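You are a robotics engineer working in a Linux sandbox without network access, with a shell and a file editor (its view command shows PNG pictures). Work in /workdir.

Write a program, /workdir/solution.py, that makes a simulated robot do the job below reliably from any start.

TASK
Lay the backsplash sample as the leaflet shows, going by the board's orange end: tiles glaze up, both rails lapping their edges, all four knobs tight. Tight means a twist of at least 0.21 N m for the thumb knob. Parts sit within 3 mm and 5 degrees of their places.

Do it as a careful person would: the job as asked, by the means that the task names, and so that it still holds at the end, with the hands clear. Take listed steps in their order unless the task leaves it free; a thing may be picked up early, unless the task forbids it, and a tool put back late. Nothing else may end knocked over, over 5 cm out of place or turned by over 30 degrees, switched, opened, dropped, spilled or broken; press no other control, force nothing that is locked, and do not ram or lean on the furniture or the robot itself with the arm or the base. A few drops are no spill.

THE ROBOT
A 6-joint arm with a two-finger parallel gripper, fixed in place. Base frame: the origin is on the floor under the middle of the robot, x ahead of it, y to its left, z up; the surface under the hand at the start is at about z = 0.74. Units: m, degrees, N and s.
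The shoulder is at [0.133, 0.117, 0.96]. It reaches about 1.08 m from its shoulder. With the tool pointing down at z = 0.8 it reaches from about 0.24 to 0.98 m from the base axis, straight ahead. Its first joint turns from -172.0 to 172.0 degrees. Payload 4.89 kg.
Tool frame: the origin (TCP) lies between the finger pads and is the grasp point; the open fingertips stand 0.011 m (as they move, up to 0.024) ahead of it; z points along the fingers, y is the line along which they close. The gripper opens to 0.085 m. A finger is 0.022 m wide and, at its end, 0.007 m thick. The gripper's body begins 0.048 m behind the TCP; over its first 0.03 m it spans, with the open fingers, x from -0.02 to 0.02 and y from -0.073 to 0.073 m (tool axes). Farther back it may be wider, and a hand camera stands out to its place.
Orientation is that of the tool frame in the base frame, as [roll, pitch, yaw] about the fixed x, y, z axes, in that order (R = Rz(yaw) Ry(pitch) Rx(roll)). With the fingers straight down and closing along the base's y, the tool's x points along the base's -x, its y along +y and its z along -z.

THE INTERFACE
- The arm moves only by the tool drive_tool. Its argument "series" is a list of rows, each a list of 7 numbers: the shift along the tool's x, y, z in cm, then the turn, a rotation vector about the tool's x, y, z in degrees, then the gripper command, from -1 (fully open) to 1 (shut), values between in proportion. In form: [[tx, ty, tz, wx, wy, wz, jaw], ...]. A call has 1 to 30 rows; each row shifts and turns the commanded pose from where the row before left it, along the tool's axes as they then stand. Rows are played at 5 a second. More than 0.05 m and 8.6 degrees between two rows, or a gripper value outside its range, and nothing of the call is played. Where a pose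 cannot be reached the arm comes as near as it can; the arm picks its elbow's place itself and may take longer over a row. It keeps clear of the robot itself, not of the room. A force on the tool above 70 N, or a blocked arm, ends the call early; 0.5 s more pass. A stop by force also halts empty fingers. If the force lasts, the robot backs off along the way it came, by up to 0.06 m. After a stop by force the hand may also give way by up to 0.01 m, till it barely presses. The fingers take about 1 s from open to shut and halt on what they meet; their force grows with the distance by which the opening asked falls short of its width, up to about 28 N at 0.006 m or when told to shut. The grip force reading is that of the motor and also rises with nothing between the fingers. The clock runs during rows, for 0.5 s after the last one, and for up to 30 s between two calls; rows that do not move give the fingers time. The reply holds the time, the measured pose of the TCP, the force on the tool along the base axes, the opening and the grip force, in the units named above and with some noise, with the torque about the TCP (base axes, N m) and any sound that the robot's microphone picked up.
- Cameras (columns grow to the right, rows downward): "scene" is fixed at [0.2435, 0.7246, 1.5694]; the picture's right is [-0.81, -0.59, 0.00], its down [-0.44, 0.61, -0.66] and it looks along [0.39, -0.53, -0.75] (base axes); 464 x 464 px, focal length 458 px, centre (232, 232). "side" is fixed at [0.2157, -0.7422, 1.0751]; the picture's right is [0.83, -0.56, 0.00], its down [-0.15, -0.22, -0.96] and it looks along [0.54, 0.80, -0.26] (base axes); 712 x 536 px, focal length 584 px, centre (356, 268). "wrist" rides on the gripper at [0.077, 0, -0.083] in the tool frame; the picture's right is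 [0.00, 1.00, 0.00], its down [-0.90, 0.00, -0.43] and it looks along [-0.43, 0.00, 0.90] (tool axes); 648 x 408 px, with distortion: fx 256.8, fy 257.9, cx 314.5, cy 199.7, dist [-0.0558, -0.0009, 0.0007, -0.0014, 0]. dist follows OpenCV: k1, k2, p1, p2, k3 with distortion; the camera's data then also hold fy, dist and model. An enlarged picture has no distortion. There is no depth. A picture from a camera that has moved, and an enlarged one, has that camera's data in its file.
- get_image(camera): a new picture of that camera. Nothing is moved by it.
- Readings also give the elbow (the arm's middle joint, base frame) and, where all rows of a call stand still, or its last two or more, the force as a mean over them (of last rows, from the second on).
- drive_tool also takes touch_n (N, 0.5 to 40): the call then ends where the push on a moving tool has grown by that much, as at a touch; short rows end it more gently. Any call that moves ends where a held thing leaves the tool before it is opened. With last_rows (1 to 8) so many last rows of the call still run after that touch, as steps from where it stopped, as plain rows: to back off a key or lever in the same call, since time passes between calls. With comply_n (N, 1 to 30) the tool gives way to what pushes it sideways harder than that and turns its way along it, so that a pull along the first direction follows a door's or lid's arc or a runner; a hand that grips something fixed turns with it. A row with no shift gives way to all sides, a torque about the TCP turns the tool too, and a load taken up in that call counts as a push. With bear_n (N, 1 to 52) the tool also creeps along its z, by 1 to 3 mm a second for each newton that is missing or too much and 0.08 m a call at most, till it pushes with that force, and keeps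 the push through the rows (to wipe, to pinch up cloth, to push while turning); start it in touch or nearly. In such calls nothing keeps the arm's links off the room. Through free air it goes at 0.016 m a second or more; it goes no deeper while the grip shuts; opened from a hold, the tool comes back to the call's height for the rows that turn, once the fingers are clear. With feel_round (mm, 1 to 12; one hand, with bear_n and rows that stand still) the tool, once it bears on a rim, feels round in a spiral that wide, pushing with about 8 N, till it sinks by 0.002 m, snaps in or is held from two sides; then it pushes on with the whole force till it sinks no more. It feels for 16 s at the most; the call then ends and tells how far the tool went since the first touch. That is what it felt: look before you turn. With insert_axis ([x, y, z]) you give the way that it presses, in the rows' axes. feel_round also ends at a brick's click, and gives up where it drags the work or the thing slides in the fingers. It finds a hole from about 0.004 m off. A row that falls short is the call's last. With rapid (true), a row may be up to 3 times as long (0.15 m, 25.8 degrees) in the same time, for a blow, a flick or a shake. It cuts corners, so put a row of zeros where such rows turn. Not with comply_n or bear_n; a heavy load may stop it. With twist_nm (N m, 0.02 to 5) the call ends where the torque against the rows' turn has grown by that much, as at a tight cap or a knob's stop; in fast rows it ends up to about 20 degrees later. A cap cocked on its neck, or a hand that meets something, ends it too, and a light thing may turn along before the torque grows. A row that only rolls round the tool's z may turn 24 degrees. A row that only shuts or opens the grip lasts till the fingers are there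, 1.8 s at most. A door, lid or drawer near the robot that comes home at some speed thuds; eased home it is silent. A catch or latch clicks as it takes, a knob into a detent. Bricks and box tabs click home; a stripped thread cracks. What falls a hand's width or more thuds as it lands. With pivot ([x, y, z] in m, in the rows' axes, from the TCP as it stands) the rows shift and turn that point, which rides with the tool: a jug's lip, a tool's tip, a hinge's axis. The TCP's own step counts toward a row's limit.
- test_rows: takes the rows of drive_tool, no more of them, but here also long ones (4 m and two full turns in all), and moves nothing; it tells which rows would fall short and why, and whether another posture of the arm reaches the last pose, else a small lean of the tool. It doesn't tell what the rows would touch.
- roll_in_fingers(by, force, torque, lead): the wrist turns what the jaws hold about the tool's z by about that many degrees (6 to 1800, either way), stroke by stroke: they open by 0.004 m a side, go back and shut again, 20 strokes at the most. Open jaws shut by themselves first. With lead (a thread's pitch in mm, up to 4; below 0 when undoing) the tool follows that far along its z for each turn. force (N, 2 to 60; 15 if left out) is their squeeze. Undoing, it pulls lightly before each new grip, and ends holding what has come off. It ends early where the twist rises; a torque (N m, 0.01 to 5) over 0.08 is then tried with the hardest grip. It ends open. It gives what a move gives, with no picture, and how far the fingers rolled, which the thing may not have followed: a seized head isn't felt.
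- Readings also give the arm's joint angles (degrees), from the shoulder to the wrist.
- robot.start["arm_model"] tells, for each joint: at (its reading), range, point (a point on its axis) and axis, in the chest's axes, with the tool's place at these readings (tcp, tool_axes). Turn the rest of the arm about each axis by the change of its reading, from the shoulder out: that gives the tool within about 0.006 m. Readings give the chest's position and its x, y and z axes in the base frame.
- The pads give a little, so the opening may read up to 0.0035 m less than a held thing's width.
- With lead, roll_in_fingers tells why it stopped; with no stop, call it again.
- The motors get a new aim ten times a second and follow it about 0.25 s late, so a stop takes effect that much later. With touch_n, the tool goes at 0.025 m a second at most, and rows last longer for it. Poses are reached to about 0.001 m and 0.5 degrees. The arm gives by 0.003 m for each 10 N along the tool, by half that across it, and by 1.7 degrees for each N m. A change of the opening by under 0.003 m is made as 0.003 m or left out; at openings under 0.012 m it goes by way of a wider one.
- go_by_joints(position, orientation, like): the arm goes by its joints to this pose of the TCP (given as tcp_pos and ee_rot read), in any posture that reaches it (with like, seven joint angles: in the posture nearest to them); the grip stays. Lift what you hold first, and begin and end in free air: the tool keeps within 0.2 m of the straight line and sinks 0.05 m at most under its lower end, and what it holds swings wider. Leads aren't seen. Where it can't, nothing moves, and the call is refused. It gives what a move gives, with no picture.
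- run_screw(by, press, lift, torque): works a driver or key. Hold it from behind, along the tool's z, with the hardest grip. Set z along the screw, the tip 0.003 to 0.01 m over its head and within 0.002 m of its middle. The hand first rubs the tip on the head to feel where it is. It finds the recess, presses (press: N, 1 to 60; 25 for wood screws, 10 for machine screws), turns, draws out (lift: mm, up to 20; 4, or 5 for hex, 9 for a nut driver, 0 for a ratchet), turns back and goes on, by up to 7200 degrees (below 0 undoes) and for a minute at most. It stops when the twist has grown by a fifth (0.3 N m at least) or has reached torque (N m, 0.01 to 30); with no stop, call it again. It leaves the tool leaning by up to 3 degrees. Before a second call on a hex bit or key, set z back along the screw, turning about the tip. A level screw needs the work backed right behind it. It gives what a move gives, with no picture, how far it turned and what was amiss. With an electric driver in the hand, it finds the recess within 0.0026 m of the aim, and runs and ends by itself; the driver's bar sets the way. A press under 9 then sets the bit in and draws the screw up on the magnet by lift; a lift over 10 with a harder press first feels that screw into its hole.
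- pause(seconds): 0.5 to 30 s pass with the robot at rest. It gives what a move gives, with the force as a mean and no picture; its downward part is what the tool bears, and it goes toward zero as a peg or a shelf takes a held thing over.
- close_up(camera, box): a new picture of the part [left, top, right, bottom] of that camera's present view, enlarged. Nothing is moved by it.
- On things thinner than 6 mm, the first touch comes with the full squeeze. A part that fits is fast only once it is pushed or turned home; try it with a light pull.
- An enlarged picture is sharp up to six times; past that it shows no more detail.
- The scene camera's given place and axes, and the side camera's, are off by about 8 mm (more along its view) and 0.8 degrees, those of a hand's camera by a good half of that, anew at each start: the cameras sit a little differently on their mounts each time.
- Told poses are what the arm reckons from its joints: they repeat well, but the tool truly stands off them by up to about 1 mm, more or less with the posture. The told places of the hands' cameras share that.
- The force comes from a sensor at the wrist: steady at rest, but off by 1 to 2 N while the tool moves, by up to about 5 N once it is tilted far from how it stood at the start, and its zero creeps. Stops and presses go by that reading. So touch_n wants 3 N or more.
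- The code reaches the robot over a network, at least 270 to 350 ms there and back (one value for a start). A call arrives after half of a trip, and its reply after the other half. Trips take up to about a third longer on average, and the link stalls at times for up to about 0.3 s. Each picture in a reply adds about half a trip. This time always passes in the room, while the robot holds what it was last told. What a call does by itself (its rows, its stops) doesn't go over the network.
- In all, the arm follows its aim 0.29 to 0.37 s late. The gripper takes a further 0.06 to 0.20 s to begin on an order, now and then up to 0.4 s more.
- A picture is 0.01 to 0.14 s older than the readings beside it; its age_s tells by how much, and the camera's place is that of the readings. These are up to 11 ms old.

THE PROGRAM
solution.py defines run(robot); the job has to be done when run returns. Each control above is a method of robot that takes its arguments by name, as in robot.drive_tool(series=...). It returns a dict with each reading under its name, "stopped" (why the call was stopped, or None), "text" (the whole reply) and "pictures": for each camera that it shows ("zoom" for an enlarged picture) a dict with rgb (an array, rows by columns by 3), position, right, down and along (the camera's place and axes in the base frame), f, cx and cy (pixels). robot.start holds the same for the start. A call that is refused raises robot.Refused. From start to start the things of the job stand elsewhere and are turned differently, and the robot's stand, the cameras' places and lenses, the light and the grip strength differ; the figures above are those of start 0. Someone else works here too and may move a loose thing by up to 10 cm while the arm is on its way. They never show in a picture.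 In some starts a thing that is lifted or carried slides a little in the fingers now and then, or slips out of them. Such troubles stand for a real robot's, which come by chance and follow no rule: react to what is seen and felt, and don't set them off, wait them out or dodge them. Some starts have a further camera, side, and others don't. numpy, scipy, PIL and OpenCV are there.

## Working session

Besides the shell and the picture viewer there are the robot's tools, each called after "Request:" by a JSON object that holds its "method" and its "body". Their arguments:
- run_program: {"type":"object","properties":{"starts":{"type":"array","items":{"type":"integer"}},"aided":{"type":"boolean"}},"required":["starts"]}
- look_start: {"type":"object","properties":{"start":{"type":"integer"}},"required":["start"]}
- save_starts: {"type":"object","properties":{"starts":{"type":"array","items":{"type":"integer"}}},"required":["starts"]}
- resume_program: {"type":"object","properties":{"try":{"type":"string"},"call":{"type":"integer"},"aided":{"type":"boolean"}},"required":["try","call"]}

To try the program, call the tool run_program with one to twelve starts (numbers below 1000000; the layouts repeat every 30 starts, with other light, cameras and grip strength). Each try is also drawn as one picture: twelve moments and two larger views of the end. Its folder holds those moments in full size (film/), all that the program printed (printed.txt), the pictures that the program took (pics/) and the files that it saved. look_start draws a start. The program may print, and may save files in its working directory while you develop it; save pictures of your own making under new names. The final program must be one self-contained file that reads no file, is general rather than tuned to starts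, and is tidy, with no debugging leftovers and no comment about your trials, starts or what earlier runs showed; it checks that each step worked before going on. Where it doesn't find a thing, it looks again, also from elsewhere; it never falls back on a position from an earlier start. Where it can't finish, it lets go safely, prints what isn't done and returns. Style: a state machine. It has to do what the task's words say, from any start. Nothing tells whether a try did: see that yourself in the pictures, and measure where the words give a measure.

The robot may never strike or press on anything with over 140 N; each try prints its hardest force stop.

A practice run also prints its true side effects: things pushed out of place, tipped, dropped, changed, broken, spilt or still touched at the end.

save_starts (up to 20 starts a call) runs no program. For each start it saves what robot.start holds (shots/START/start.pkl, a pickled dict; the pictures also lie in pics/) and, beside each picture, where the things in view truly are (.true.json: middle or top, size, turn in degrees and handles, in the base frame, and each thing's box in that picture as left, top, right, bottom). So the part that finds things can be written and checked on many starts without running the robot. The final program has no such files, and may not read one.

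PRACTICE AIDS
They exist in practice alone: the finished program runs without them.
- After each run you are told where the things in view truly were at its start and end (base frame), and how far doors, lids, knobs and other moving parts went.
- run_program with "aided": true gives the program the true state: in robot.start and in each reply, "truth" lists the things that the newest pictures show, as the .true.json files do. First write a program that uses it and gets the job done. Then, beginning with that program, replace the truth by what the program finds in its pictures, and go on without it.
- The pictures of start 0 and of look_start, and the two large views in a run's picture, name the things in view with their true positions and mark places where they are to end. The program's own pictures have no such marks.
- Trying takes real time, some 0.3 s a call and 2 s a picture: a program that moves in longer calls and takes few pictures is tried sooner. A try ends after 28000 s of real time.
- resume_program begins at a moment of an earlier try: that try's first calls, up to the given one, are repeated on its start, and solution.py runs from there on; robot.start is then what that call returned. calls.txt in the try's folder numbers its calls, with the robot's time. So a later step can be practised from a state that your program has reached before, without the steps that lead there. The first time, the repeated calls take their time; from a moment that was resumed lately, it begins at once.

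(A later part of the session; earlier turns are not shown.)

```bash
cd /workdir && cat src/c_map.py src/d_arm.py
```

```text
# ---------------------------------------------------------------------------------------------
# The map of the table
# ---------------------------------------------------------------------------------------------

TABLE_COLOUR = np.array([150.0, 116.0, 84.0], np.float32)
MAP_CORNER, MAP_SHAPE, MAP_PITCH = np.array([0.30, -0.80]), (500, 880), 0.002


def ramp(values, low, high):
    return np.clip((values - low) / (high - low), 0, 1).astype(np.float32)


def largest_patch(mask):
    count, labels, stats, _ = cv2.connectedComponentsWithStats(mask.astype(np.uint8))
    return labels == 1 + np.argmax(stats[1:, cv2.CC_STAT_AREA]) if count > 1 else mask > 0


def cells_under(points):
    """Marks the map's cells under a convex point set."""
    corners = np.rint((points[:, :2] - MAP_CORNER) / MAP_PITCH)[:, ::-1].astype(np.int32)
    return cv2.fillConvexPoly(np.zeros(MAP_SHAPE, np.uint8), cv2.convexHull(np.ascontiguousarray(corners)), 1)


class Mosaic:
    """The views seen from straight above on the plane at height z, sorted into colours.

    Each cell takes the median of the views, which rids it of the glaze's highlights.
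    """

    def __init__(self, views, z, covers=()):
        self.z = z
        cells = np.moveaxis(np.indices(MAP_SHAPE), 0, -1) * MAP_PITCH + MAP_CORNER
        points = np.dstack([cells, np.full(MAP_SHAPE, z)])
        colours, weights = [], []
        for view in views:
            colour = view.sample(points)
            steepness = unit(view.eye.p - points)[..., 2]
            seen = (view.sample(points, view.clear_mask(covers, 0.006)) > 0.99) & (steepness > 0.5)
            red, green, blue = np.moveaxis(colour, -1, 0)
            wood = seen & (red - blue > 0.25 * red) & (abs(green - (red + blue) / 2) < 0.2 * (red - blue))
            if wood.sum() > 2000:
                colours.append(colour * TABLE_COLOUR / np.median(colour[wood], axis=0))
                weights.append((seen * steepness ** 4).astype(np.float32))
        if not colours:
            raise Trouble("the table doesn't show in the pictures")
        colours, weights = np.array(colours), np.array(weights)
        order = np.argsort(colours.sum(axis=-1), axis=0)
        piled = np.cumsum(np.take_along_axis(weights, order, axis=0), axis=0)
        median = np.take_along_axis(order, (piled < piled[-1] / 2).sum(axis=0)[None], axis=0)
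        self.colour = np.take_along_axis(colours, median[..., None], axis=0)[0]
        self.colour[piled[-1] == 0] = 0
        self.like = {name: layer * (piled[-1] > 0) for name, layer in self.sorted_colours().items()}

    def sorted_colours(self):
        red, green, blue = np.moveaxis(self.colour, -1, 0)
        total = red + green + blue + 1
        light, warm, leafy = total / TABLE_COLOUR.sum(), (red - blue) / total, (green - red) / total
        grey = ramp(warm, 0.14, 0.09) * ramp(warm, -0.2, -0.12) * ramp(leafy, 0.08, 0.04)
        dark = ramp(light, 1.0, 0.8) * grey
        return {"table": ramp(abs(warm - 0.19), 0.06, 0.04) * ramp(abs(light - 1), 0.35, 0.25),
                "orange": ramp(warm, 0.27, 0.33) * ramp(light, 0.9, 1.0),
                "green": ramp(leafy, 0.02, 0.06) * ramp((green - blue) / total, 0.0, 0.04),
                "blue": ramp(warm, -0.08, -0.16), "white": ramp(light, 1.35, 1.6) * grey,
                "rail": ramp(light, 0.85, 1.05) * grey, "grey": grey, "liner": dark, "knob": dark}

    @staticmethod
    def places(mask, stride=1):
        return np.argwhere(mask[::stride, ::stride]) * stride * MAP_PITCH + MAP_CORNER

    @staticmethod
    def look_up(layer, centres, angle, points):
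        """The layer's values under the points, for each centre that they are laid out about."""
        places = centres[:, None] + np.asarray(points)[:, :2] @ about_z(angle)[:2, :2].T
        cells = np.rint((places - MAP_CORNER) / MAP_PITCH).astype(int)
        return layer[np.clip(cells[..., 0], 0, MAP_SHAPE[0] - 1), np.clip(cells[..., 1], 0, MAP_SHAPE[1] - 1)]

    def best_match(self, layer, centres, angles, inside, outside):
        """Score, centre and angle at which the layer is most present inside and absent outside."""
        best = (0.0, None, None)
        for angle in angles if len(centres) else ():
            scores = (self.look_up(layer, centres, angle, inside).mean(axis=1)
                      - self.look_up(layer, centres, angle, outside).mean(axis=1))
            if scores.max() > best[0]:
                best = (scores.max(), centres[np.argmax(scores)], angle)
        return best

    def table_outline(self, board):
        """Convex outline of the bare wood that reaches up to the board."""
        wood = cv2.morphologyEx(np.uint8(self.like["table"] > 0.5), cv2.MORPH_OPEN, np.ones((15, 15)))
        labels = cv2.connectedComponents(wood)[1]
        around = cv2.dilate(cells_under(board.outer(BOARD_BODY)), np.ones((101, 101))) & wood
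        if not around.any():
            raise Trouble("no table shows around the board")
        return cv2.convexHull(np.float32(self.places(np.isin(labels, labels[around > 0]))))[:, 0]

    def find_board(self):
        """Place and angle of the board, from its orange end and its outline; None if not seen."""
        orange = self.places(largest_patch(self.like["orange"] > 0.5))
        if len(orange) < 150:
            return None
        centres = orange.mean(axis=0) + lattice(*[np.arange(-0.012, 0.0121, 0.002)] * 2)
        outline = joined(block_edges(BOARD_X, (-BOARD_Y, BOARD_Y), UP, 0.0, 0.0, ANY_STEP, ANY_STEP, 1, 0.01))
        points, outward = outline.points[::2] - [ORANGE_X, 0, 0], outline.outward[::2]
        inside, outside = [np.vstack([points + side * width * outward for width in (0.003, 0.009)])
                           for side in (-1, 1)]
        solid = np.maximum(self.like["grey"], self.like["orange"])
        score, centre, angle = self.best_match(solid, centres, np.arange(0, 360, 1.0), inside, outside)
        return (centre - ORANGE_X * heading(angle)[:2], angle) if score > 0.55 else None

    def find_leaflet(self):
        """Middle and facing of the leaflet's foot; None if not seen."""
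        white = self.like["white"] > 0.5
        paper = white & largest_patch(cv2.dilate(np.uint8(white), np.ones((41, 1))))
        if paper.sum() * MAP_PITCH ** 2 < 0.02:
            return None
        rim = self.places(cv2.morphologyEx(np.uint8(paper), cv2.MORPH_GRADIENT, np.ones((3, 3))) > 0, 2)
        along = np.linspace(-1, 1, 41) * (LEAFLET_HALF_WIDTH - 0.008)
        beside = (-LEAFLET_HALF_WIDTH - 0.012, LEAFLET_HALF_WIDTH + 0.012)
        outside = np.vstack([lattice((-0.005,), along), lattice(np.linspace(0.004, 0.02, 5), beside)])
        score, centre, angle = self.best_match(np.float32(paper), rim, np.arange(-45, 46, 1.0),
                                               lattice((0.005, 0.012), along), outside)
        return (centre, angle) if score > 0.6 else None

    def find_parts(self, kind, allowed):
        """Scores and poses of what looks like this kind of part, with its middle on allowed cells."""
        length, width, _ = SIZE[kind]
        layer, core = self.like[kind], int(0.6 * width / MAP_PITCH)
        centres = self.places((cv2.blur(layer, (core, core)) > 0.55) & allowed, 1 if width < 0.03 else 2)
        if kind == "knob":
            inside, angles = np.vstack([ring(0.007, 0.0, 8), ring(0.012, 0.0, 16)]), [0.0]
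            sides = [round_edge(np.zeros(3), width / 2 + 0.002, ANY_STEP, count=24)]
        else:
            inside = lattice(np.linspace(-1, 1, 12) * (length / 2 - 0.004),
                             np.linspace(-1, 1, 4) * (width / 2 - 0.004))
            angles = np.arange(0, 90 if length == width else 180, 0.25 / length)
            sides = [chosen(side, np.linspace(0, len(side.points) - 1, 6).astype(int)) for side in block_edges(
                (-length / 2, length / 2), (-width / 2, width / 2), UP, 0, 0, ANY_STEP, ANY_STEP, 1, 0.004)]
        outline, matches = joined(sides), []
        for angle in angles:
            fill = self.look_up(layer, centres, angle, inside).mean(axis=1)
            near = centres[fill > 0.7]
            within, beyond = [self.look_up(self.colour, near, angle, outline.points + reach * outline.outward)
                              for reach in (-0.004, 0.005)]
            contrast = np.linalg.norm((within - beyond) @ COLOUR_AXES.T, axis=-1)
            scores = fill[fill > 0.7] * np.mean(contrast / (contrast + 15), axis=1)
            matches += [(score, *centre, angle) for score, centre in zip(scores, near) if score > 0.48]
        found, matches = [], np.array(sorted(matches, reverse=True)).reshape(-1, 4)
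        while len(matches):
            score, x, y, angle = matches[0]
            frame = level(x, y, self.z, angle)
            found.append((score, self.lip_side(frame) if kind == "rail" else frame))
            local = abs(frame.inner(matches[:, 1:] * [1, 1, 0]))
            matches = matches[(local[:, 0] > length / 2 + 0.4 * width) | (local[:, 1] > 0.85 * width)]
        return found

    def lip_side(self, frame):
        """A rail's pose turned so that its holes are where the picture is darkest."""
        spots = np.array([(x + slide, y) for x, y in RAIL_HOLES for slide in np.arange(-0.008, 0.009, 0.002)])
        light = [self.look_up(self.colour, frame.p[None, :2], frame.angle + turn, spots).mean()
                 for turn in (0, 180)]
        return frame if light[0] <= light[1] else frame.nudged(np.zeros(3), 180 * UP)


# ---------------------------------------------------------------------------------------------
# The arm
# ---------------------------------------------------------------------------------------------

STILL = Frame(np.zeros(3), np.eye(3))
FINGERS_DOWN = np.diag([-1.0, 1.0, -1.0])
SHOULDER = np.array([0.06, 0.0, 0.96])
ARM_LENGTH, ARM_SIDE_STEP, WRIST_STEP, HAND_LENGTH = 0.811, 0.133, 0.0997, 0.242
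WRIST_ROLL_LIMIT = 168
UPRIGHT_REACH = 0.910  # from the first joint's axis, with the fingers straight down
TOUCH_N = 3.5


def radius_of(points):
    return np.linalg.norm(np.asarray(points)[..., :2] - SHOULDER[:2], axis=-1)


def bearing_of(point):
    return angle_of(point - SHOULDER)


class Pose(Frame):
    """A pose of the tool. At yaw 0 the camera faces +x; lean is a rotation vector about x and y."""

    def __init__(self, p, yaw, lean=(0.0, 0.0)):
        self.yaw, self.lean = float(yaw), np.array(lean, float)[:2]
        super().__init__(p, rotation([*self.lean, 0.0]) @ about_z(yaw) @ FINGERS_DOWN)

    def shifted(self, shift):
        return Pose(self.p + shift, self.yaw, self.lean)

    def toward(self, other, share):
        return Pose(self.p + share * (other.p - self.p), self.yaw + share * (other.yaw - self.yaw),
                    self.lean + share * (other.lean - self.lean))

    def steps_to(self, other, step):
        """Poses on the straight way to the other, with a gentle start and end."""
        turn = abs(other.yaw - self.yaw) + np.linalg.norm(other.lean - self.lean)
        count = max(1, int(np.ceil(np.linalg.norm(other.p - self.p) / step)), int(np.ceil(turn / 7.5)))
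        shares = np.append(np.arange(count) + 0.5 if count > 2 else np.arange(1, count), count) / count
        return [self.toward(other, share) for share in shares]

    def wrist(self):
        """The first joint's angle, and the places of the wrist's hinge and of the forearm's end."""
        centre = self.p - HAND_LENGTH * self.R[:, 2]
        first = bearing_of(centre) - np.degrees(np.arcsin(min(1.0, ARM_SIDE_STEP / radius_of(centre))))
        side = heading(first + 90)
        hinge = centre - WRIST_STEP * unit(np.cross(self.R[:, 2], side))
        return first, hinge, hinge - ARM_SIDE_STEP * side

    def within_reach(self):
        first, _, forearm = self.wrist()
        return (np.linalg.norm(forearm - SHOULDER) <= ARM_LENGTH and radius_of(self.p) > 0.3
                and abs(self.yaw - first) <= WRIST_ROLL_LIMIT)


def pose_of(frame, yaw_near):
    """A frame of the tool as a pose, with the yaw that is nearest to the given one."""
    axis = np.cross(-UP, frame.R[:, 2])
    lean = unit(axis) * np.degrees(np.arcsin(min(1.0, np.linalg.norm(axis))))
    yaw = angle_of((rotation(-lean) @ frame.R @ FINGERS_DOWN)[:, 0])
    return Pose(frame.p, yaw_near + wrap(yaw - yaw_near), lean)


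def leaning(lean, bearing):
    """The lean that swings the fingers out toward a bearing."""
    return -lean * heading(bearing + 90)


class Arm:
    """Drives the tool to poses. Rows are relative, so it keeps an estimate of the robot's aim."""

    def __init__(self, robot):
        self.robot, self.reading = robot, robot.start
        self.opening = WIDE_OPEN
        self.mount = STILL
        self.take_stock()

    @property
    def tool(self):
        return Frame(self.reading["tcp_pos"],
                     Rotation.from_euler("xyz", self.reading["ee_rot"], degrees=True).as_matrix())

    @property
    def width(self):
        return self.reading["width"]

    def take_stock(self):
        """Takes the measured pose for the aim, after the robot has gone its own way."""
        joints = self.reading["joint angles"]
        self.aim = self.pose = pose_of(self.tool, joints[0] - joints[-1])

    def drive(self, steps, touch=None):
        """Plays the steps, one a row. Tells whether they ended at a touch."""
        jaw = float(np.clip(1 - 2 * self.opening / WIDE_OPEN, -1, 1))
        rows = [[*(100 * step.p).tolist(), *rotation_vector(step.R).tolist(), jaw] for step in steps]
        for first in range(0, len(rows), 30):
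            try:
                self.reading = self.robot.drive_tool(series=rows[first:first + 30],
                                                     **({"touch_n": touch} if touch else {}))
            except self.robot.Refused as refusal:
                self.take_stock()
                raise Trouble(f"a move was refused: {refusal}")
            stopped = self.reading["stopped"]
            if stopped:
                self.take_stock()
                if "as was asked" not in stopped:
                    raise Trouble(stopped)
                return True
        return False

    def follow(self, poses, touch=None, pressing=False):
        """Goes through the poses. Tells whether it ended at a touch."""
        steps = [before.inverse() @ after for before, after in zip([self.aim, *poses], poses)]
        if self.drive([*steps, STILL], touch):
            self.pose = Pose(self.pose.p, poses[-1].yaw, poses[-1].lean)
            return True
        self.aim = self.pose = poses[-1]
        if not pressing:
            error = self.aim.inverse() @ self.tool
            self.aim = self.aim.nudged(0.6 * error.p, 0.6 * rotation_vector(error.R))
        return False

    def move(self, pose, step=0.035, touch=None, pressing=False):
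        return self.follow(self.pose.steps_to(pose, step), touch, pressing)

    def is_at(self, pose, points, tolerance):
        error = self.tool.outer(points) - pose.outer(points)
        return np.linalg.norm(error[:, :2], axis=1).max() < tolerance and abs(error[:, 2].mean()) < 2 * tolerance

    def settle(self, pose, points, tolerance):
        """Hops up and back till these points of the tool are in place; small steps would stick."""
        for hop in range(12):
            if self.is_at(pose, points, tolerance * 1.07 ** hop):
                break
            self.follow([pose.shifted(0.0025 * UP), pose])

    def feel_down(self, pose, beyond=0.007):
        """Goes down to meet something at the pose. Gives the touch's height over it, or None."""
        near = pose.shifted(0.005 * UP)
        touched = self.pose.p[2] > near.p[2] + 0.001 and self.move(near, 0.004, TOUCH_N + 1)
        if touched or self.move(pose.shifted(-beyond * UP), 0.001, TOUCH_N):
            return self.tool.p[2] - pose.p[2]
        return None

    def grip(self, opening):
        if opening != self.opening:
            self.opening = opening
            self.drive([STILL, STILL])

    def roll(self, **options):
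        try:
            self.reading = self.robot.roll_in_fingers(**options)
        except self.robot.Refused as refusal:
            raise Trouble(f"rolling was refused: {refusal}")
        self.opening = self.width
        self.take_stock()
        return self.reading

    def look(self, box):
        """A picture of this part of the wrist camera's view; a washed-out one is taken again."""
        for _ in range(3):
            picture = self.robot.close_up(camera="wrist", box=list(box))["pictures"]["zoom"]
            if 35 < np.median(picture["rgb"]) < 235:
                break
        return View(picture, self.tool, self.width, self.mount)
```

```bash
cd /workdir && cat src/e_table.py src/f_hand.py
```

```text
# ---------------------------------------------------------------------------------------------
# What lies where, and how a part can be got at
# ---------------------------------------------------------------------------------------------

Grasp = namedtuple("Grasp", "turn lead depth")
Plan = namedtuple("Plan", "cost part grasp shift blockers")

GRIP_DEPTH = {"knob": 0.009, "rail": 0.006, **dict.fromkeys(TILES, 0.006)}
FINGER_PLAY = 0.006
LEAFLET_MARGIN = 0.012
BLOCKER_COST = 0.3
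NO_SHIFT = np.zeros((1, 3))
DRAGS = np.array([length * heading(angle) for length in np.arange(0.008, 0.22, 0.008)
                  for angle in range(0, 360, 10)])


def hand_points(opening):
    return np.vstack([*gripper_bodies(opening), CAMERA_AND_WRIST])


def open_for(kind):
    return SIZE[kind][1] + FINGER_PLAY + (0.002 if kind == "knob" else 0.0)


def grasp_pose(part, grasp):
    """The tool's pose for a grasp: turned from the part's length, led toward the camera."""
    ahead = tip_ahead(SIZE[part.kind][1]) - grasp.depth
    tool = part.frame.nudged(np.zeros(3), grasp.turn * UP) @ Frame([-grasp.lead, 0.0, ahead], FINGERS_DOWN)
    return pose_of(tool, bearing_of(tool.p))


def leads_for(slot):
    """How far off its middle a part may be gripped."""
    if slot.kind == "rail":
        return (0.04,)  # brings the nearer hole into the camera's view
    if slot.kind in ("knob", "blue"):
        return (0.0,)
    by_stud = any(abs(slot.x - x) < 0.02 and abs(slot.y - y) < 0.05 for x, y in STUDS)
    return (0.012, -0.012) if by_stud else (0.0, 0.012, -0.012)


class Table:
    """The board, the leaflet, the loose parts and the laid ones."""

    def __init__(self):
        self.z = TABLE_Z
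        self.outline = self.board = self.leaflet = None
        self.loose, self.laid = [], []

    @property
    def open_slots(self):
        return [slot for slot in SLOTS if slot not in self.laid]

    def seat(self, slot):
        return self.board @ seat_of(slot)

    def laid_bodies(self, but=None):
        return [self.seat(slot).outer(body_of(slot.kind)) for slot in self.laid if slot != but]

    def stud_bodies(self):
        return [self.board.outer(stud) for stud in STUD_BODIES]

    def board_body(self):
        return self.board.outer(BOARD_BODY + RIB_HEIGHT * UP * (BOARD_BODY[:, 2:] == 0))

    def bodies(self, but=None):
        """The board, what is on it and the loose parts."""
        return [self.board_body(), *self.stud_bodies(), *self.laid_bodies(but),
                *[part.body for part in self.loose if part is not but]]

    def obstacles(self, but=None):
        """Bodies with the loose parts that they belong to (None for what stays put)."""
        fixed = [self.board_body(), self.leaflet.outer(LEAFLET_BODY), *self.stud_bodies(), *self.laid_bodies()]
        return [(body, None) for body in fixed] + [(part.body, part) for part in self.loose if part is not but]

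    def lies_flat(self, part):
        return part.body[:, 2].max() < self.z + SIZE[part.kind][2] + 0.002

    def knows(self, part):
        """Whether a find is just another sight of a part that is known."""
        known = self.loose + [Part(slot.kind, self.seat(slot)) for slot in self.laid if slot.kind == part.kind]
        return any(gap(part.frame.p[None], other.body)[0] < 0 for other in known)

    def travel_floor(self):
        """The height above which hand and load pass over everything but the leaflet."""
        if self.board is None:
            return self.z + 0.06
        return max(body[:, 2].max() for body in self.bodies()) + 0.007

    def clear_of_leaflet(self, pose, points):
        if self.leaflet is None:
            return True
        return (leaflet_distance(self.leaflet, pose.outer(points)) > LEAFLET_MARGIN
                and leaflet_distance(self.leaflet, np.array(pose.wrist()[1:])) > 0.065 + LEAFLET_MARGIN)

    def allows(self, pose, points, floor=0.0):
        """Whether the arm reaches the pose, these points of the tool being clear and above a floor."""
        return (pose.within_reach() and self.clear_of_leaflet(pose, points)
                and pose.outer(points)[:, 2].min() >= floor)

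    def lets_pass(self, points, shift, but):
        """Whether these points can make the shift without meeting any part but the given one."""
        for body in self.bodies(but):
            low = points[points[:, 2] < body[:, 2].max() + 0.002]
            if len(low) and gap(low, body, [shift], swept=True)[0] < 0.001:
                return False
        return True

    def bears(self, body, shifts, margin):
        """For each shift, whether the body's middle lies on the table, that far from its edge."""
        return np.array([cv2.pointPolygonTest(self.outline, tuple(place), True) > margin
                         for place in (body.mean(axis=0) + shifts)[:, :2].tolist()])

    def grasps(self, part, leads):
        turns = range(0, 360, {"knob": 15, "blue": 90}.get(part.kind, 180))
        depth = GRIP_DEPTH[part.kind]
        depths = (depth,) if self.lies_flat(part) else (depth, 0.0045, 0.0033)
        return [Grasp(*choice) for choice in itertools.product(turns, leads, depths)]

    def plan(self, part, leads, shifts, keep=()):
        """The cheapest way to a grasp: a drag by one of the shifts, after clearing other parts away."""
        body, length = part.body, np.linalg.norm(shifts, axis=1)
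        moving, bottom = length > 0, body[:, 2].min()
        others = [(other, owner) for other, owner in self.obstacles(part)
                  if gap(body, other)[0] < length.max() + 0.04]
        price = np.array([np.inf if owner is None or owner in keep else BLOCKER_COST for _, owner in others])
        crossed = np.zeros((len(others), len(shifts)), bool)
        for row, (other, _) in zip(crossed, others):
            if moving.any() and other[:, 2].max() > bottom + 0.002:
                row |= gap(body, other, shifts, swept=True) < min(0.005, gap(body, other)[0] - 0.0005)
        base = np.where(~moving | self.bears(body, shifts, 0.04), length + 0.05 * moving, np.inf)
        best, points = Plan(np.inf, part, None, None, []), hand_points(open_for(part.kind))
        for grasp in self.grasps(part, leads):
            pose = grasp_pose(part, grasp)
            askew = abs(pose.yaw - bearing_of(pose.p))
            if askew > 135:
                continue
            fingers = [pose.outer(finger[finger[:, 2] > 0]) for finger in finger_bodies(open_for(part.kind))]
            blocked = crossed.copy()
            for finger, (row, (other, _)) in itertools.product(fingers, zip(blocked, others)):
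                if other[:, 2].max() > finger[:, 2].min() - 0.0005:
                    row |= gap(finger, other, shifts) < np.where(moving, 0.007, 0.0012)
            costs = (base + np.where(blocked, price[:, None], 0).sum(axis=0) + 0.00005 * askew
                     + 0.5 * abs(grasp.lead) + 10 * (GRIP_DEPTH[part.kind] - grasp.depth))
            costs[radius_of(pose.p + shifts) > UPRIGHT_REACH - 0.012 * moving] = np.inf
            for index in np.argsort(costs):
                if costs[index] >= best.cost:
                    break
                if self.clear_of_leaflet(pose.shifted(shifts[index]), points):
                    blockers = [owner for hit, (_, owner) in zip(blocked[:, index], others) if hit]
                    best = Plan(costs[index], part, grasp, shifts[index] if moving[index] else None, blockers)
        return best

    def best_plan(self, parts, leads, keep=()):
        """The plan for the part that is easiest to get; drags are weighed only where needed."""
        for shifts in (NO_SHIFT, np.vstack([NO_SHIFT, DRAGS])):
            best = min((self.plan(part, leads, shifts, keep) for part in parts), key=lambda plan: plan.cost)
            if best.cost < BLOCKER_COST:
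                break
        if best.cost == np.inf:
            raise Trouble(f"no way shows to get at the {best.part.kind} part")
        return best

    def free_spots(self, kind, near, reserved=()):
        """Poses on the bare table with room for a part and the fingers, nearest first."""
        places = lattice(np.arange(0.3, 1.0, 0.015), np.arange(-0.8, 0.96, 0.015), (0.0,))
        places = places[(radius_of(places) < UPRIGHT_REACH - 0.03) & (radius_of(places) > 0.4)]
        spots = []
        for angle in (0, 90) if kind != "rail" else (0,):
            body = level(0.0, 0.0, 0.0, angle).outer(body_of(kind))
            free = places
            for corner in body[:len(body):max(1, len(body) // 8)]:
                free = free[self.bears(corner[None], free, 0.015)]
            for other in [other for other, _ in self.obstacles()] + list(reserved):
                free = free[gap(body, other, free) > 0.026]
            spots += [level(x, y, self.z + SIZE[kind][2], angle) for x, y, _ in free]
        return sorted(spots, key=lambda spot: np.linalg.norm(spot.p[:2] - near[:2]))


# ---------------------------------------------------------------------------------------------
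# The hand at work
# ---------------------------------------------------------------------------------------------

WHOLE_VIEW, CLOSE_VIEW = (0, 0, 648, 408), (108, 10, 540, 282)
LOAD_VIEWS = {"rail": (0, 0, 648, 408), "knob": (214, 160, 414, 320), **dict.fromkeys(TILES, (60, 20, 588, 380))}
PRESS = 0.002


class Hand:
    """Travels over the table, looks, grips, sets down and drags."""

    def __init__(self, arm, table):
        self.arm, self.table = arm, table
        self.load = None  # the part that is held, in the tool's frame

    def points(self):
        points = hand_points(self.arm.width)
        if self.load is None:
            return points
        body = body_of(self.load.kind)
        return np.vstack([points, *[self.load.frame.outer(body * [share, 1, 1]) for share in (1, 0.7, 0.4)]])

    def over(self, pose, points=None):
        """The pose raised to the height for travel."""
        lowest = pose.outer(self.points() if points is None else points)[:, 2].min()
        return pose.shifted(max(0.0, self.table.travel_floor() - lowest) * UP)

    def rise(self):
        above = self.over(self.arm.pose)
        if above.p[2] > self.arm.pose.p[2] + 0.001:
            self.arm.move(above, 0.015)

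    def rise_and_grip(self, opening):
        if opening != self.arm.opening:
            self.rise()
            self.arm.grip(opening)

    def travel(self, goal):
        """Goes to the place over the goal, drawing back and up where the leaflet is in the way."""
        start, end = self.over(self.arm.pose), self.over(goal)
        points, floor = self.points(), self.table.travel_floor() - 0.003
        step = 0.035 if self.load is None else 0.025
        routes = []
        for back, up in itertools.product((0.0, 0.04, 0.08, 0.14, 0.22, 0.3), (0.0, 0.03, 0.08)):
            bends = [pose.shifted(up * UP - back * heading(bearing_of(pose.p))) for pose in (start, end)]
            stops = [start, *(bends if back or up else []), end]
            route = [pose for here, there in zip(stops, stops[1:]) for pose in here.steps_to(there, step)]
            routes.append((sum(not self.table.allows(pose, points, floor) for pose in route), route))
            if not routes[-1][0]:
                break
        lift = self.arm.pose.steps_to(start, 0.015) if start.p[2] > self.arm.pose.p[2] + 0.001 else []
        self.arm.follow(lift + min(routes, key=lambda route: route[0])[1])

    def descend(self, pose, points, tolerance):
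        """Comes down to the pose through what should be free air, and settles there."""
        if self.arm.move(pose, 0.005, TOUCH_N + 1.5):
            raise Trouble("something is in the way under the hand")
        self.arm.settle(pose, points, tolerance)

    def look_at(self, point, turn=0.0, distance=0.105):
        """A close picture of a point, leaning the tool as far as reach and leaflet ask for."""
        self.rise_and_grip(WIDE_OPEN)
        bearing, points = bearing_of(point), hand_points(WIDE_OPEN)
        for farther, lean, swing in itertools.product((0.0, 0.05, 0.1), range(0, 41, 8), (0, 25, -25, 50, -50)):
            pose = Pose(point, bearing + turn, leaning(lean, bearing + swing))
            pose = pose.shifted(-(distance + farther) * pose.R[:, 2])
            if self.table.allows(pose, points, self.table.travel_floor()):
                self.travel(pose)
                return self.arm.look(CLOSE_VIEW)
        raise Trouble("a place is out of the hand camera's reach")

    def pick(self, part, grasp):
        arm, width = self.arm, SIZE[part.kind][1]
        self.travel(grasp_pose(part, grasp))
        arm.grip(open_for(part.kind))
        spread = LYING if part.frame.slant < 1 else (0.002, 0.002, 0.001, 1.0, 1.0, 1.0)
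        view = arm.look(LOAD_VIEWS["rail" if part.kind == "rail" else "blue"])
        fit = fit_part([view], part.kind, part.frame, spread, 0.003, self.table.bodies(part)[1:])
        if fit.support < 0.5:
            raise Trouble(f"the {part.kind} part is no longer in its place")
        part.frame = fit.frame
        pose = grasp_pose(part, grasp)
        self.descend(pose.shifted((grasp.depth + 0.002) * UP), np.vstack(finger_bodies(arm.opening)), 0.0005)
        if arm.move(pose, 0.002, TOUCH_N):
            raise Trouble(f"the fingers land on something at the {part.kind} part")
        arm.grip(0.0)
        if not -0.0036 < arm.width - width < 0.0022:
            raise Trouble(f"the {part.kind} part isn't in the fingers as it should be")
        centred = Frame([-grasp.lead, 0.0, arm.tool.inner(part.frame.p)[2]], FINGERS_DOWN @ about_z(-grasp.turn))
        self.load = Part(part.kind, centred)
        self.table.loose.remove(part)

    def holds(self):
        return self.load is not None and self.arm.opening == 0 and self.arm.width > 0.008

    def see_load(self, view):
        """How the load sits in the fingers, by this picture."""
        kind = self.load.kind
        spread = (0.004, 0.0015, 1e-5, 1e-3, 1e-3, 1e-3 if kind == "knob" else 1.0)
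        fit = fit_part([view], kind, view.tool @ self.load.frame, spread, 0.003)
        if not self.holds() or fit.support < CONVINCING:
            raise Trouble(f"the {kind} part has slid in the fingers")
        return view.tool.inverse() @ fit.frame

    def pose_for(self, place):
        """The tool's pose that puts the load on the place, turned so that the fingers have room."""
        kind, points = self.load.kind, self.points()
        turns = range(0, 360, {"knob": 15, "blue": 90, "rail": 360}.get(kind, 180))
        poses = [pose_of(place.nudged(np.zeros(3), turn * UP) @ self.load.frame.inverse(), bearing_of(place.p))
                 for turn in turns]
        for pose in sorted(poses, key=lambda pose: abs(pose.yaw - bearing_of(place.p))):
            room = min(gap(pose.outer(finger), stud)[0] for finger in finger_bodies(open_for(kind))
                       for stud in self.table.stud_bodies())
            if room > 0.001 and all(self.table.allows(stop, points) for stop in (pose, self.over(pose))):
                return pose
        return None

    def release(self):
        self.arm.grip(self.arm.width + FINGER_PLAY)
        self.load = None

    def park(self, reserved=()):
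        """Sets the load down on the nearest free spot of the table."""
        kind, taken = self.load.kind, []
        for spot in self.table.free_spots(kind, self.arm.pose.p, reserved):
            pose = self.pose_for(spot)
            if pose is None or any(np.linalg.norm(spot.p - other.p) < 0.1 for other in taken):
                continue
            self.travel(pose)
            if (self.arm.feel_down(pose) or 0.0) > 0.008 and len(taken) < 2:
                taken.append(spot)
                continue
            self.release()
            self.table.loose.append(Part(kind, spot))
            return self.rise()
        raise Trouble("the table has no free spot")

    def fingertip_pose(self, part, spots, shift):
        """A pose with the shut fingertips on one of the part's spots, free to make the shift."""
        points, bearing = hand_points(0.0), bearing_of(part.frame.p)
        along = wrap(part.frame.angle - bearing, 180)
        stances = [(0, 0, roll) for roll in (along, 0, 90, -90)] + list(itertools.product(
            (12, 20, 28, 35, 42, 48), (0, 20, -20, 40, -40), (0, -160, 150)))
        for spot, (lean, swing, roll) in itertools.product(spots, stances):
            pose = Pose(np.zeros(3), bearing + swing + roll, leaning(lean, bearing + swing))
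            hand = pose.outer(points)
            pose = pose.shifted(part.frame.outer(spot) - hand[hand[:, 2] < hand[:, 2].min() + 0.0005].mean(axis=0))
            stops = (pose, pose.shifted(shift), self.over(pose, points), self.over(pose.shifted(shift), points))
            if (all(self.table.allows(stop, points) for stop in stops)
                    and self.table.lets_pass(pose.outer(points), shift, part)):
                return pose
        raise Trouble(f"the fingertips can't get at the {part.kind} part")

    def touch(self, part, spots, shift=np.zeros(3)):
        """Touches a part with shut fingers. Gives how much higher than expected it is."""
        pose = self.fingertip_pose(part, spots, shift)
        self.rise_and_grip(0.0)
        self.travel(pose)
        height = self.arm.feel_down(pose)
        if height is None:
            raise Trouble(f"the {part.kind} part isn't felt in its place")
        return height

    def drag(self, part, shift):
        """Slides a part along with the fingertips pressed on its top."""
        middle = np.array([0.0, RAIL_HOLES[0][1] if part.kind == "rail" else 0.0, 0.0])
        ahead = unit(shift) @ part.frame.R * np.array([*SIZE[part.kind][:2], 0.0])
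        if abs(self.touch(part, [middle + share * ahead for share in (0.1, 0.0, 0.3)], shift)) > 0.007:
            raise Trouble(f"the {part.kind} part doesn't lie as it seemed to")
        pressed = self.arm.pose.shifted(-PRESS * UP)
        self.arm.follow([pressed, pressed, *pressed.steps_to(pressed.shifted(shift), 0.005)], pressing=True)
        part.frame = Frame(part.frame.p + shift, part.frame.R)
        self.rise()
```

```bash
cd /workdir && cat src/g_job.py
```

```text
# ---------------------------------------------------------------------------------------------
# The job
# ---------------------------------------------------------------------------------------------

# Radius, height, lean and bearing of the tool for each picture of a survey.
SURVEY_STOPS = ([(0.56, 1.13, 0, bearing) for bearing in (-28, 6, 40)]
                + [(0.76, 1.10, 18, bearing) for bearing in (50, 28, 6, -16, -38)])
# Place along the board, turn and distance for each close picture of it.
BOARD_STOPS = [(-0.11, 0, 0.15), (0.11, 0, 0.15), (0.03, 90, 0.15), (0.0, 0, 0.09), (-0.03, -90, 0.15)]
SEATED_HEIGHT, SEATED_SHIFT = 0.0013, 0.0022
KNOB_TORQUE, KNOB_PITCH_MM = 0.3, 1.25
MOST_TROUBLES, MOST_TRIES = 12, 40


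class Job:
    """The state machine: each state is a method that returns the next state."""

    def __init__(self, robot):
        self.arm, self.table = Arm(robot), Table()
        self.hand = Hand(self.arm, self.table)
        self.views, self.surveys, self.misled = [], 0, []
        self.calibrated = self.mapped = self.reviewed = False
        self.slot, self.plan, self.reserved, self.inspected = SLOTS[0], None, [], None
        self.knob_heights, self.tight = {}, set()
        self.troubles, self.tries, self.reseats = Counter(), Counter(), 0

    def run(self):
        state = self.survey
        while state is not None:
            try:
                state = state()
            except Trouble as trouble:
                print(f"{state.__name__}: {trouble}")
                self.troubles[self.slot] += 1
                self.mapped = False
                state = self.recover if self.troubles[self.slot] <= MOST_TROUBLES else self.give_up

    # ----- finding things

    def survey(self):
        """Photographs the whole table from above, from other places each time."""
        self.hand.rise_and_grip(WIDE_OPEN)
        if self.table.leaflet is None:
            self.arm.move(self.arm.pose.shifted((SURVEY_STOPS[0][1] - self.arm.pose.p[2]) * UP))
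        self.views, aside = [], (0, 7, -7)[self.surveys % 3]
        self.surveys += 1
        for radius, height, lean, bearing in SURVEY_STOPS:
            place = SHOULDER + radius * heading(bearing + aside) + (height - SHOULDER[2]) * UP
            self.hand.travel(Pose(place, bearing + aside, leaning(lean, bearing + aside)))
            self.views.append(self.arm.look(WHOLE_VIEW))
        return self.find_board

    def find_board(self):
        table = self.table
        if table.leaflet is None:
            self.find_leaflet()
        floor = table.z + BOARD_THICK
        found = Mosaic(self.views, floor).find_board()
        if found is not None:
            table.board = level(*found[0], floor, found[1])
        elif table.board is None:
            raise Trouble("the board doesn't show")
        return self.measure_board if self.calibrated else self.calibrate

    def find_leaflet(self):
        found = Mosaic(self.views, self.table.z).find_leaflet()
        if found is None:
            raise Trouble("the leaflet doesn't show")
        self.table.leaflet = level(*found[0], self.table.z, found[1])

    def board_views(self, stops):
        return [self.hand.look_at(self.table.board.outer([along, 0.0, 0.0]), turn, distance)
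                for along, turn, distance in stops]

    def covers(self, view, but=None):
        """What may hide the board or a part on it."""
        load = [] if self.hand.load is None else [view.tool.outer(self.hand.load.body)]
        return self.table.bodies(but)[1:] + load

    def fit_board(self, views, reach, support):
        """Corrects the board's pose from the views. Tells whether the board is there."""
        spread = (reach / 6, reach / 6, 1e-5, 1e-3, 1e-3, 80 * reach)
        fit = fit_edges(views, board_edges, self.table.board, spread, reach, self.covers(views[0]))
        if fit.support > support:
            self.table.board = fit.frame
        return fit.support > support

    def shows_laid(self, views, slot):
        seat = self.table.seat(slot)
        fit = fit_part(views, slot.kind, seat, LYING, 0.003, self.covers(views[0], slot))
        return fit.support > 0.45 and abs(seat.inner(fit.frame.p)).max() < SEATED_SHIFT

    def calibrate(self):
        """Measures the camera's mount on the board's ribs, and the board's height by touch."""
        table, views = self.table, self.board_views(BOARD_STOPS)
        fit, mount = fit_mount(views, table.board, self.arm.mount)
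        if fit.support < CONVINCING:
            table.board = None
            raise Trouble("the board's ribs don't fit the pictures")
        table.board = fit.frame
        pocket = Part("blue", table.board.nudged([SLOTS[1].x, SLOTS[1].y, 0.0]))
        pose = Pose(pocket.frame.p + tip_ahead(0.0) * UP, bearing_of(pocket.frame.p))
        self.arm.grip(0.0)
        self.hand.travel(pose)
        height = self.arm.feel_down(pose, 0.01)
        if height is None or abs(height) > 0.008:
            raise Trouble("the board isn't felt where it shows")
        table.z += height
        fit, self.arm.mount = fit_mount(views, table.board.nudged(height * UP), mount)
        table.board, self.calibrated = fit.frame, True
        for view in self.views:
            view.remount(self.arm.mount)
        self.find_leaflet()
        return self.map_parts

    def measure_board(self):
        views = self.board_views(BOARD_STOPS[:2])
        if not (self.fit_board(views, 0.016, 0.3) and self.fit_board(views, 0.004, 0.6)):
            raise Trouble("the board's ribs don't fit the pictures")
        return self.map_parts

    def map_parts(self):
        """Finds the loose parts in the survey: on the table or, failing that, on the board."""
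        table, wanted = self.table, Counter(slot.kind for slot in self.table.open_slots)
        table.loose, board = [], cells_under(table.board_body())
        for rise in (0.0, BOARD_THICK + 0.003, BOARD_THICK + 0.014):
            mosaic = Mosaic(self.views, table.z + 0.011 + rise, [table.leaflet.outer(LEAFLET_BODY)])
            if not rise:
                table.outline = mosaic.table_outline(table.board)
            allowed = (cv2.dilate(board, np.ones((21, 21))) if rise
                       else cv2.erode(cells_under(table.outline), np.ones((9, 9))) > board)
            finds = [(score - 0.1 * sum(np.linalg.norm(frame.p[:2] - spot) < 0.015 for spot in self.misled),
                      Part(kind, level(*frame.p[:2], table.z + rise + SIZE[kind][2], frame.angle)))
                     for kind in wanted for score, frame in mosaic.find_parts(kind, allowed > 0)]
            for score, part in sorted(finds, key=lambda find: -find[0]):
                if wanted[part.kind] and score > 0.42 and not table.knows(part):
                    table.loose.append(part)
                    wanted[part.kind] -= 1
            wanted = +wanted
            if not wanted:
                break
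        self.mapped, self.inspected = True, None
        return self.choose

    # ----- getting hold of a part

    def choose(self):
        """Takes up the leaflet's next step, and first clears away what is in the way of it."""
        table = self.table
        if not self.mapped:
            return self.survey
        due = [slot for slot in SLOTS if slot not in table.laid or slot.kind == "knob" and slot not in self.tight]
        if not self.reviewed and table.laid and (not due or due[0].kind == "rail"):
            return self.review
        if not due:
            return self.finish
        self.slot = due[0]
        self.tries[self.slot] += 1
        if self.tries[self.slot] > MOST_TRIES:
            return self.give_up
        if max(radius_of(table.board.outer([x, y, 0.0])) for x, y in STUDS) > UPRIGHT_REACH:
            return self.pull_board
        if self.slot in table.laid:
            return self.check_knob
        parts = [part for part in table.loose if part.kind == self.slot.kind]
        if not parts:
            raise Trouble(f"no {self.slot.kind} part shows")
        self.plan, keep, self.reserved = table.best_plan(parts, leads_for(self.slot)), [], []
        while self.plan.blockers:
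            body, shift = self.plan.part.body, self.plan.shift
            keep.append(self.plan.part)
            self.reserved.append(body if shift is None else np.vstack([body, body + shift]))
            self.plan = table.best_plan(self.plan.blockers[:1], (0.0,), keep)
        if self.plan.part is not self.inspected:
            return self.inspect
        self.inspected = None
        return self.pick if self.plan.shift is None else self.drag

    def pull_board(self):
        """Draws one end of the board nearer, by its near stud, till the far stud is within reach."""
        table, arm = self.table, self.arm
        x, y = max(STUDS, key=lambda stud: radius_of(table.board.outer([*stud, 0.0])))
        far, near = [table.board.outer([x, side * y, STUD_HEIGHT - 0.009]) for side in (1, -1)]
        shift = (radius_of(far) - UPRIGHT_REACH + 0.004) * heading(bearing_of(far) + 180)
        pose = Pose(near + tip_ahead(0.01) * UP, angle_of(-shift))
        self.hand.travel(pose)
        arm.grip(0.02)
        self.hand.descend(pose, np.zeros((1, 3)), 0.001)
        arm.grip(0.0)
        if arm.width < STUD_RADIUS:
            raise Trouble("the stud isn't in the fingers")
        arm.move(pose.shifted(shift), 0.003, pressing=True)
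        arm.grip(0.02)
        self.mapped = False
        return self.survey

    def inspect(self):
        """Measures the planned part, and its neighbours, from close by."""
        table, part = self.table, self.plan.part
        ends = (-0.12, 0.12) if part.kind == "rail" else (0.0,)
        views = [self.hand.look_at(part.frame.outer([end, 0.0, 0.0])) for end in ends]
        fit = best_fit(views, part, LYING, table.bodies(part)[1:])
        if fit.support < CONVINCING or not table.lies_flat(part):
            views += [self.hand.look_at(part.frame.p, turn) for turn in (-70, 70)]
            fit = best_fit(views, part, ANYHOW, table.bodies(part)[1:])
            height = table.z + SIZE[part.kind][2]
            if abs(fit.frame.p[2] - height) < 0.0025 and fit.frame.slant < 5:
                flat = level(*fit.frame.p[:2], height, fit.frame.angle)
                fit = Fit(fit_part(views, part.kind, flat, LYING, 0.003).frame, fit.support)
        if fit.support < CONVINCING or not has_colour(views, part.kind, fit.frame):
            self.misled.append(part.frame.p[:2])
            raise Trouble(f"the {part.kind} part isn't where it was seen")
        part.frame, self.inspected = fit.frame, part
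        for slot in table.open_slots:
            if slot.kind == part.kind and np.linalg.norm(table.seat(slot).p - part.frame.p) < 0.008:
                self.slot = slot
                table.loose.remove(part)
                return self.check_knob if slot.kind == "knob" else self.check
        for other in table.loose:
            if other is not part and table.lies_flat(other) and gap(part.body, other.body)[0] < 0.04:
                fit = fit_part(views, other.kind, other.frame, LYING, 0.006, table.bodies(other)[1:])
                other.frame = fit.frame if fit.support > CONVINCING else other.frame
        return self.choose

    def drag(self):
        self.hand.drag(self.plan.part, self.plan.shift)
        return self.choose

    def pick(self):
        self.hand.pick(self.plan.part, self.plan.grasp)
        return self.park if self.reserved else self.align

    def park(self):
        self.hand.park(self.reserved)
        return self.choose

    # ----- laying it

    def seat_pose(self):
        pose = self.hand.pose_for(self.table.seat(self.slot))
        if pose is None:
            raise Trouble(f"the {self.slot.kind} part can't be laid with this grip")
        return pose

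    def grip_depth(self):
        return tip_ahead(self.arm.width) - self.hand.load.frame.p[2]

    def align(self):
        """Brings the load just over its seat, measuring it and the board on the way down."""
        hand, kind = self.hand, self.slot.kind
        hand.travel(self.seat_pose())
        view = self.arm.look(LOAD_VIEWS[kind])
        hand.load.frame = hand.see_load(view)
        around = [self.arm.look(WHOLE_VIEW) if kind == "knob" else view]
        if not self.fit_board(around, 0.003, 0.5) and not any(self.shows_laid(around, slot) for slot in self.table.laid):
            raise Trouble("the board is no longer in its place")
        gate = {"rail": STUD_HEIGHT + 0.0015, "knob": STUD_HEIGHT - SIZE["rail"][2] + 0.0015}.get(
            kind, max(self.grip_depth() + 0.0008, RIB_HEIGHT + 0.0015))
        marks = body_of(kind) * ([0.75, 0, 1] if kind == "rail" else 1)
        hand.descend(self.seat_pose().shifted(gate * UP), hand.load.frame.outer(marks), 0.0003)
        slide = hand.see_load(self.arm.look(LOAD_VIEWS[kind])).outer(marks) - hand.load.frame.outer(marks)
        self.tries[self.slot] += 1
        return self.align if abs(slide).max() > 0.0012 and self.tries[self.slot] < MOST_TRIES else self.lower

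    def lower(self):
        """Lets the load down as far as the fingers can go, and lets go of it."""
        arm, kind, pose = self.arm, self.slot.kind, self.seat_pose()
        if kind == "knob":
            return self.thread
        fingers = [pose.outer(finger) for finger in finger_bodies(open_for(kind))]
        hemmed = any(gap(finger, body)[0] < 0.001 for finger in fingers for body in self.table.laid_bodies())
        if kind == "rail" or not hemmed:
            rest = self.grip_depth() + SIZE["blue"][2] - SIZE[kind][2] if hemmed else 0.0
            height = arm.feel_down(pose.shifted(rest * UP))
            if height is not None and height > 0.006:
                raise Trouble(f"the {kind} part doesn't go down")
            arm.move(arm.pose.shifted(0.001 * UP))
        self.hand.release()
        self.reseats = 0
        return self.check

    def check(self):
        """Sees and feels whether the part lies in its seat; one that rests on a rib is slid home."""
        table, slot, seat = self.table, self.slot, self.table.seat(self.slot)
        if slot in table.laid:
            table.laid.remove(slot)
        spots = [(x, RAIL_HOLES[0][1], 0.0) for x in (-0.09, 0.09)] if slot.kind == "rail" else [np.zeros(3)]
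        views = [self.hand.look_at(seat.outer(spot), 0, 0.07) for spot in spots]
        fit = fit_part(views, slot.kind, seat, LYING, 0.005, table.bodies()[1:])
        if fit.support < 0.5:
            raise Trouble(f"the {slot.kind} part doesn't show in its seat")
        part, off = Part(slot.kind, fit.frame), (seat.p - fit.frame.p) * [1, 1, 0]
        height = max(self.hand.touch(part, [spot]) for spot in spots)
        if height < SEATED_HEIGHT and abs(off @ seat.R).max() < SEATED_SHIFT:
            table.laid.append(slot)
            return self.choose
        self.reseats += 1
        if slot.kind == "rail" or self.reseats > 4:
            raise Trouble(f"the {slot.kind} part doesn't go into its seat")
        self.hand.drag(part, off + 0.002 * unit(off))
        return self.check

    def thread(self):
        """Feels the held knob onto its stud and starts it."""
        arm, gate, seat = self.arm, self.arm.pose, self.seat_pose()
        stud_top = STUD_HEIGHT - SIZE["rail"][2]
        for offset in [np.zeros(3), *ring(0.0008, 0.0, 6)]:
            if offset.any():
                arm.move(gate.shifted(offset))
                arm.settle(gate.shifted(offset), np.zeros((1, 3)), 0.0003)
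            height = arm.feel_down(seat.shifted(offset + (stud_top - 0.003) * UP))
            if height is not None and height < 0.0012:
                self.hand.load = None
                self.table.laid.append(self.slot)
                return self.turn_knob
        raise Trouble("the knob doesn't go onto its stud")

    def turn_knob(self):
        reply = self.arm.roll(by=1800, force=15, torque=KNOB_TORQUE, lead=KNOB_PITCH_MM)
        if "torque asked" in (reply["stopped"] or ""):
            self.tight.add(self.slot)
        self.arm.move(Pose(self.arm.pose.p + 0.014 * UP, self.arm.pose.yaw))
        return self.check_knob

    def check_knob(self):
        """Sees the knob on its stud and feels how far down it is; till it is tight, grips it anew."""
        table, slot, seat = self.table, self.slot, self.table.seat(self.slot)
        if slot in table.laid:
            table.laid.remove(slot)
        tight, height = slot in self.tight, self.hand.touch(Part("knob", seat), [np.zeros(3)])
        self.tight.discard(slot)
        knob = Part("knob", seat.nudged(height * UP))
        self.hand.rise_and_grip(0.044)
        fit = fit_part([self.arm.look(CLOSE_VIEW)], "knob", knob.frame, LYING, 0.003)
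        if fit.support < 0.5 or np.linalg.norm(fit.frame.p - knob.frame.p) > 0.003:
            raise Trouble("the knob doesn't show on its stud")
        table.laid.append(slot)
        if tight and height < SEATED_HEIGHT:
            self.tight.add(slot)
            return self.choose
        self.tries[slot] += 1
        if self.tries[slot] > MOST_TRIES:
            return self.give_up
        grasp = Grasp(bearing_of(seat.p) - seat.angle, 0.0, GRIP_DEPTH["knob"])
        self.hand.descend(grasp_pose(Part("knob", fit.frame), grasp), np.zeros((1, 3)), 0.0004)
        return self.turn_knob

    def review(self):
        """Looks over all that is laid: before the rails cover the tiles, and at the end."""
        table, views = self.table, self.board_views(BOARD_STOPS[:2])
        if not self.fit_board(views, 0.004, 0.5):
            raise Trouble("the board is no longer in its place")
        for slot in table.laid:
            if not self.shows_laid(views, slot):
                print(f"review: the {slot.kind} part is in doubt")
        self.reviewed = True
        return self.choose

    # ----- troubles and the end

    def recover(self):
        """Frees the hand, so that the table can be surveyed afresh."""
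        if self.hand.holds():
            self.hand.park()
        self.hand.load = None
        if self.arm.opening == 0 and self.arm.width > 0.003:
            self.arm.grip(self.arm.width + FINGER_PLAY)
        return self.survey

    def withdraw(self):
        self.hand.rise_and_grip(WIDE_OPEN)
        bearing = bearing_of(self.arm.pose.p)
        self.hand.travel(Pose(SHOULDER + 0.5 * heading(bearing) + 0.05 * UP, bearing))

    def finish(self):
        self.withdraw()
        print("The sample is laid.")

    def give_up(self):
        try:
            if self.hand.holds():
                self.arm.feel_down(self.arm.pose, self.arm.pose.p[2] - self.table.z)
                self.hand.release()
            self.withdraw()
        except Trouble as trouble:
            print(f"give_up: {trouble}")
        left = Counter(slot.kind for slot in SLOTS
                       if slot not in (self.tight if slot.kind == "knob" else self.table.laid))
        print("Not done:", ", ".join(f"{count} {kind}" for kind, count in left.items()) or "the last check")


def run(robot):
    Job(robot).run()
```

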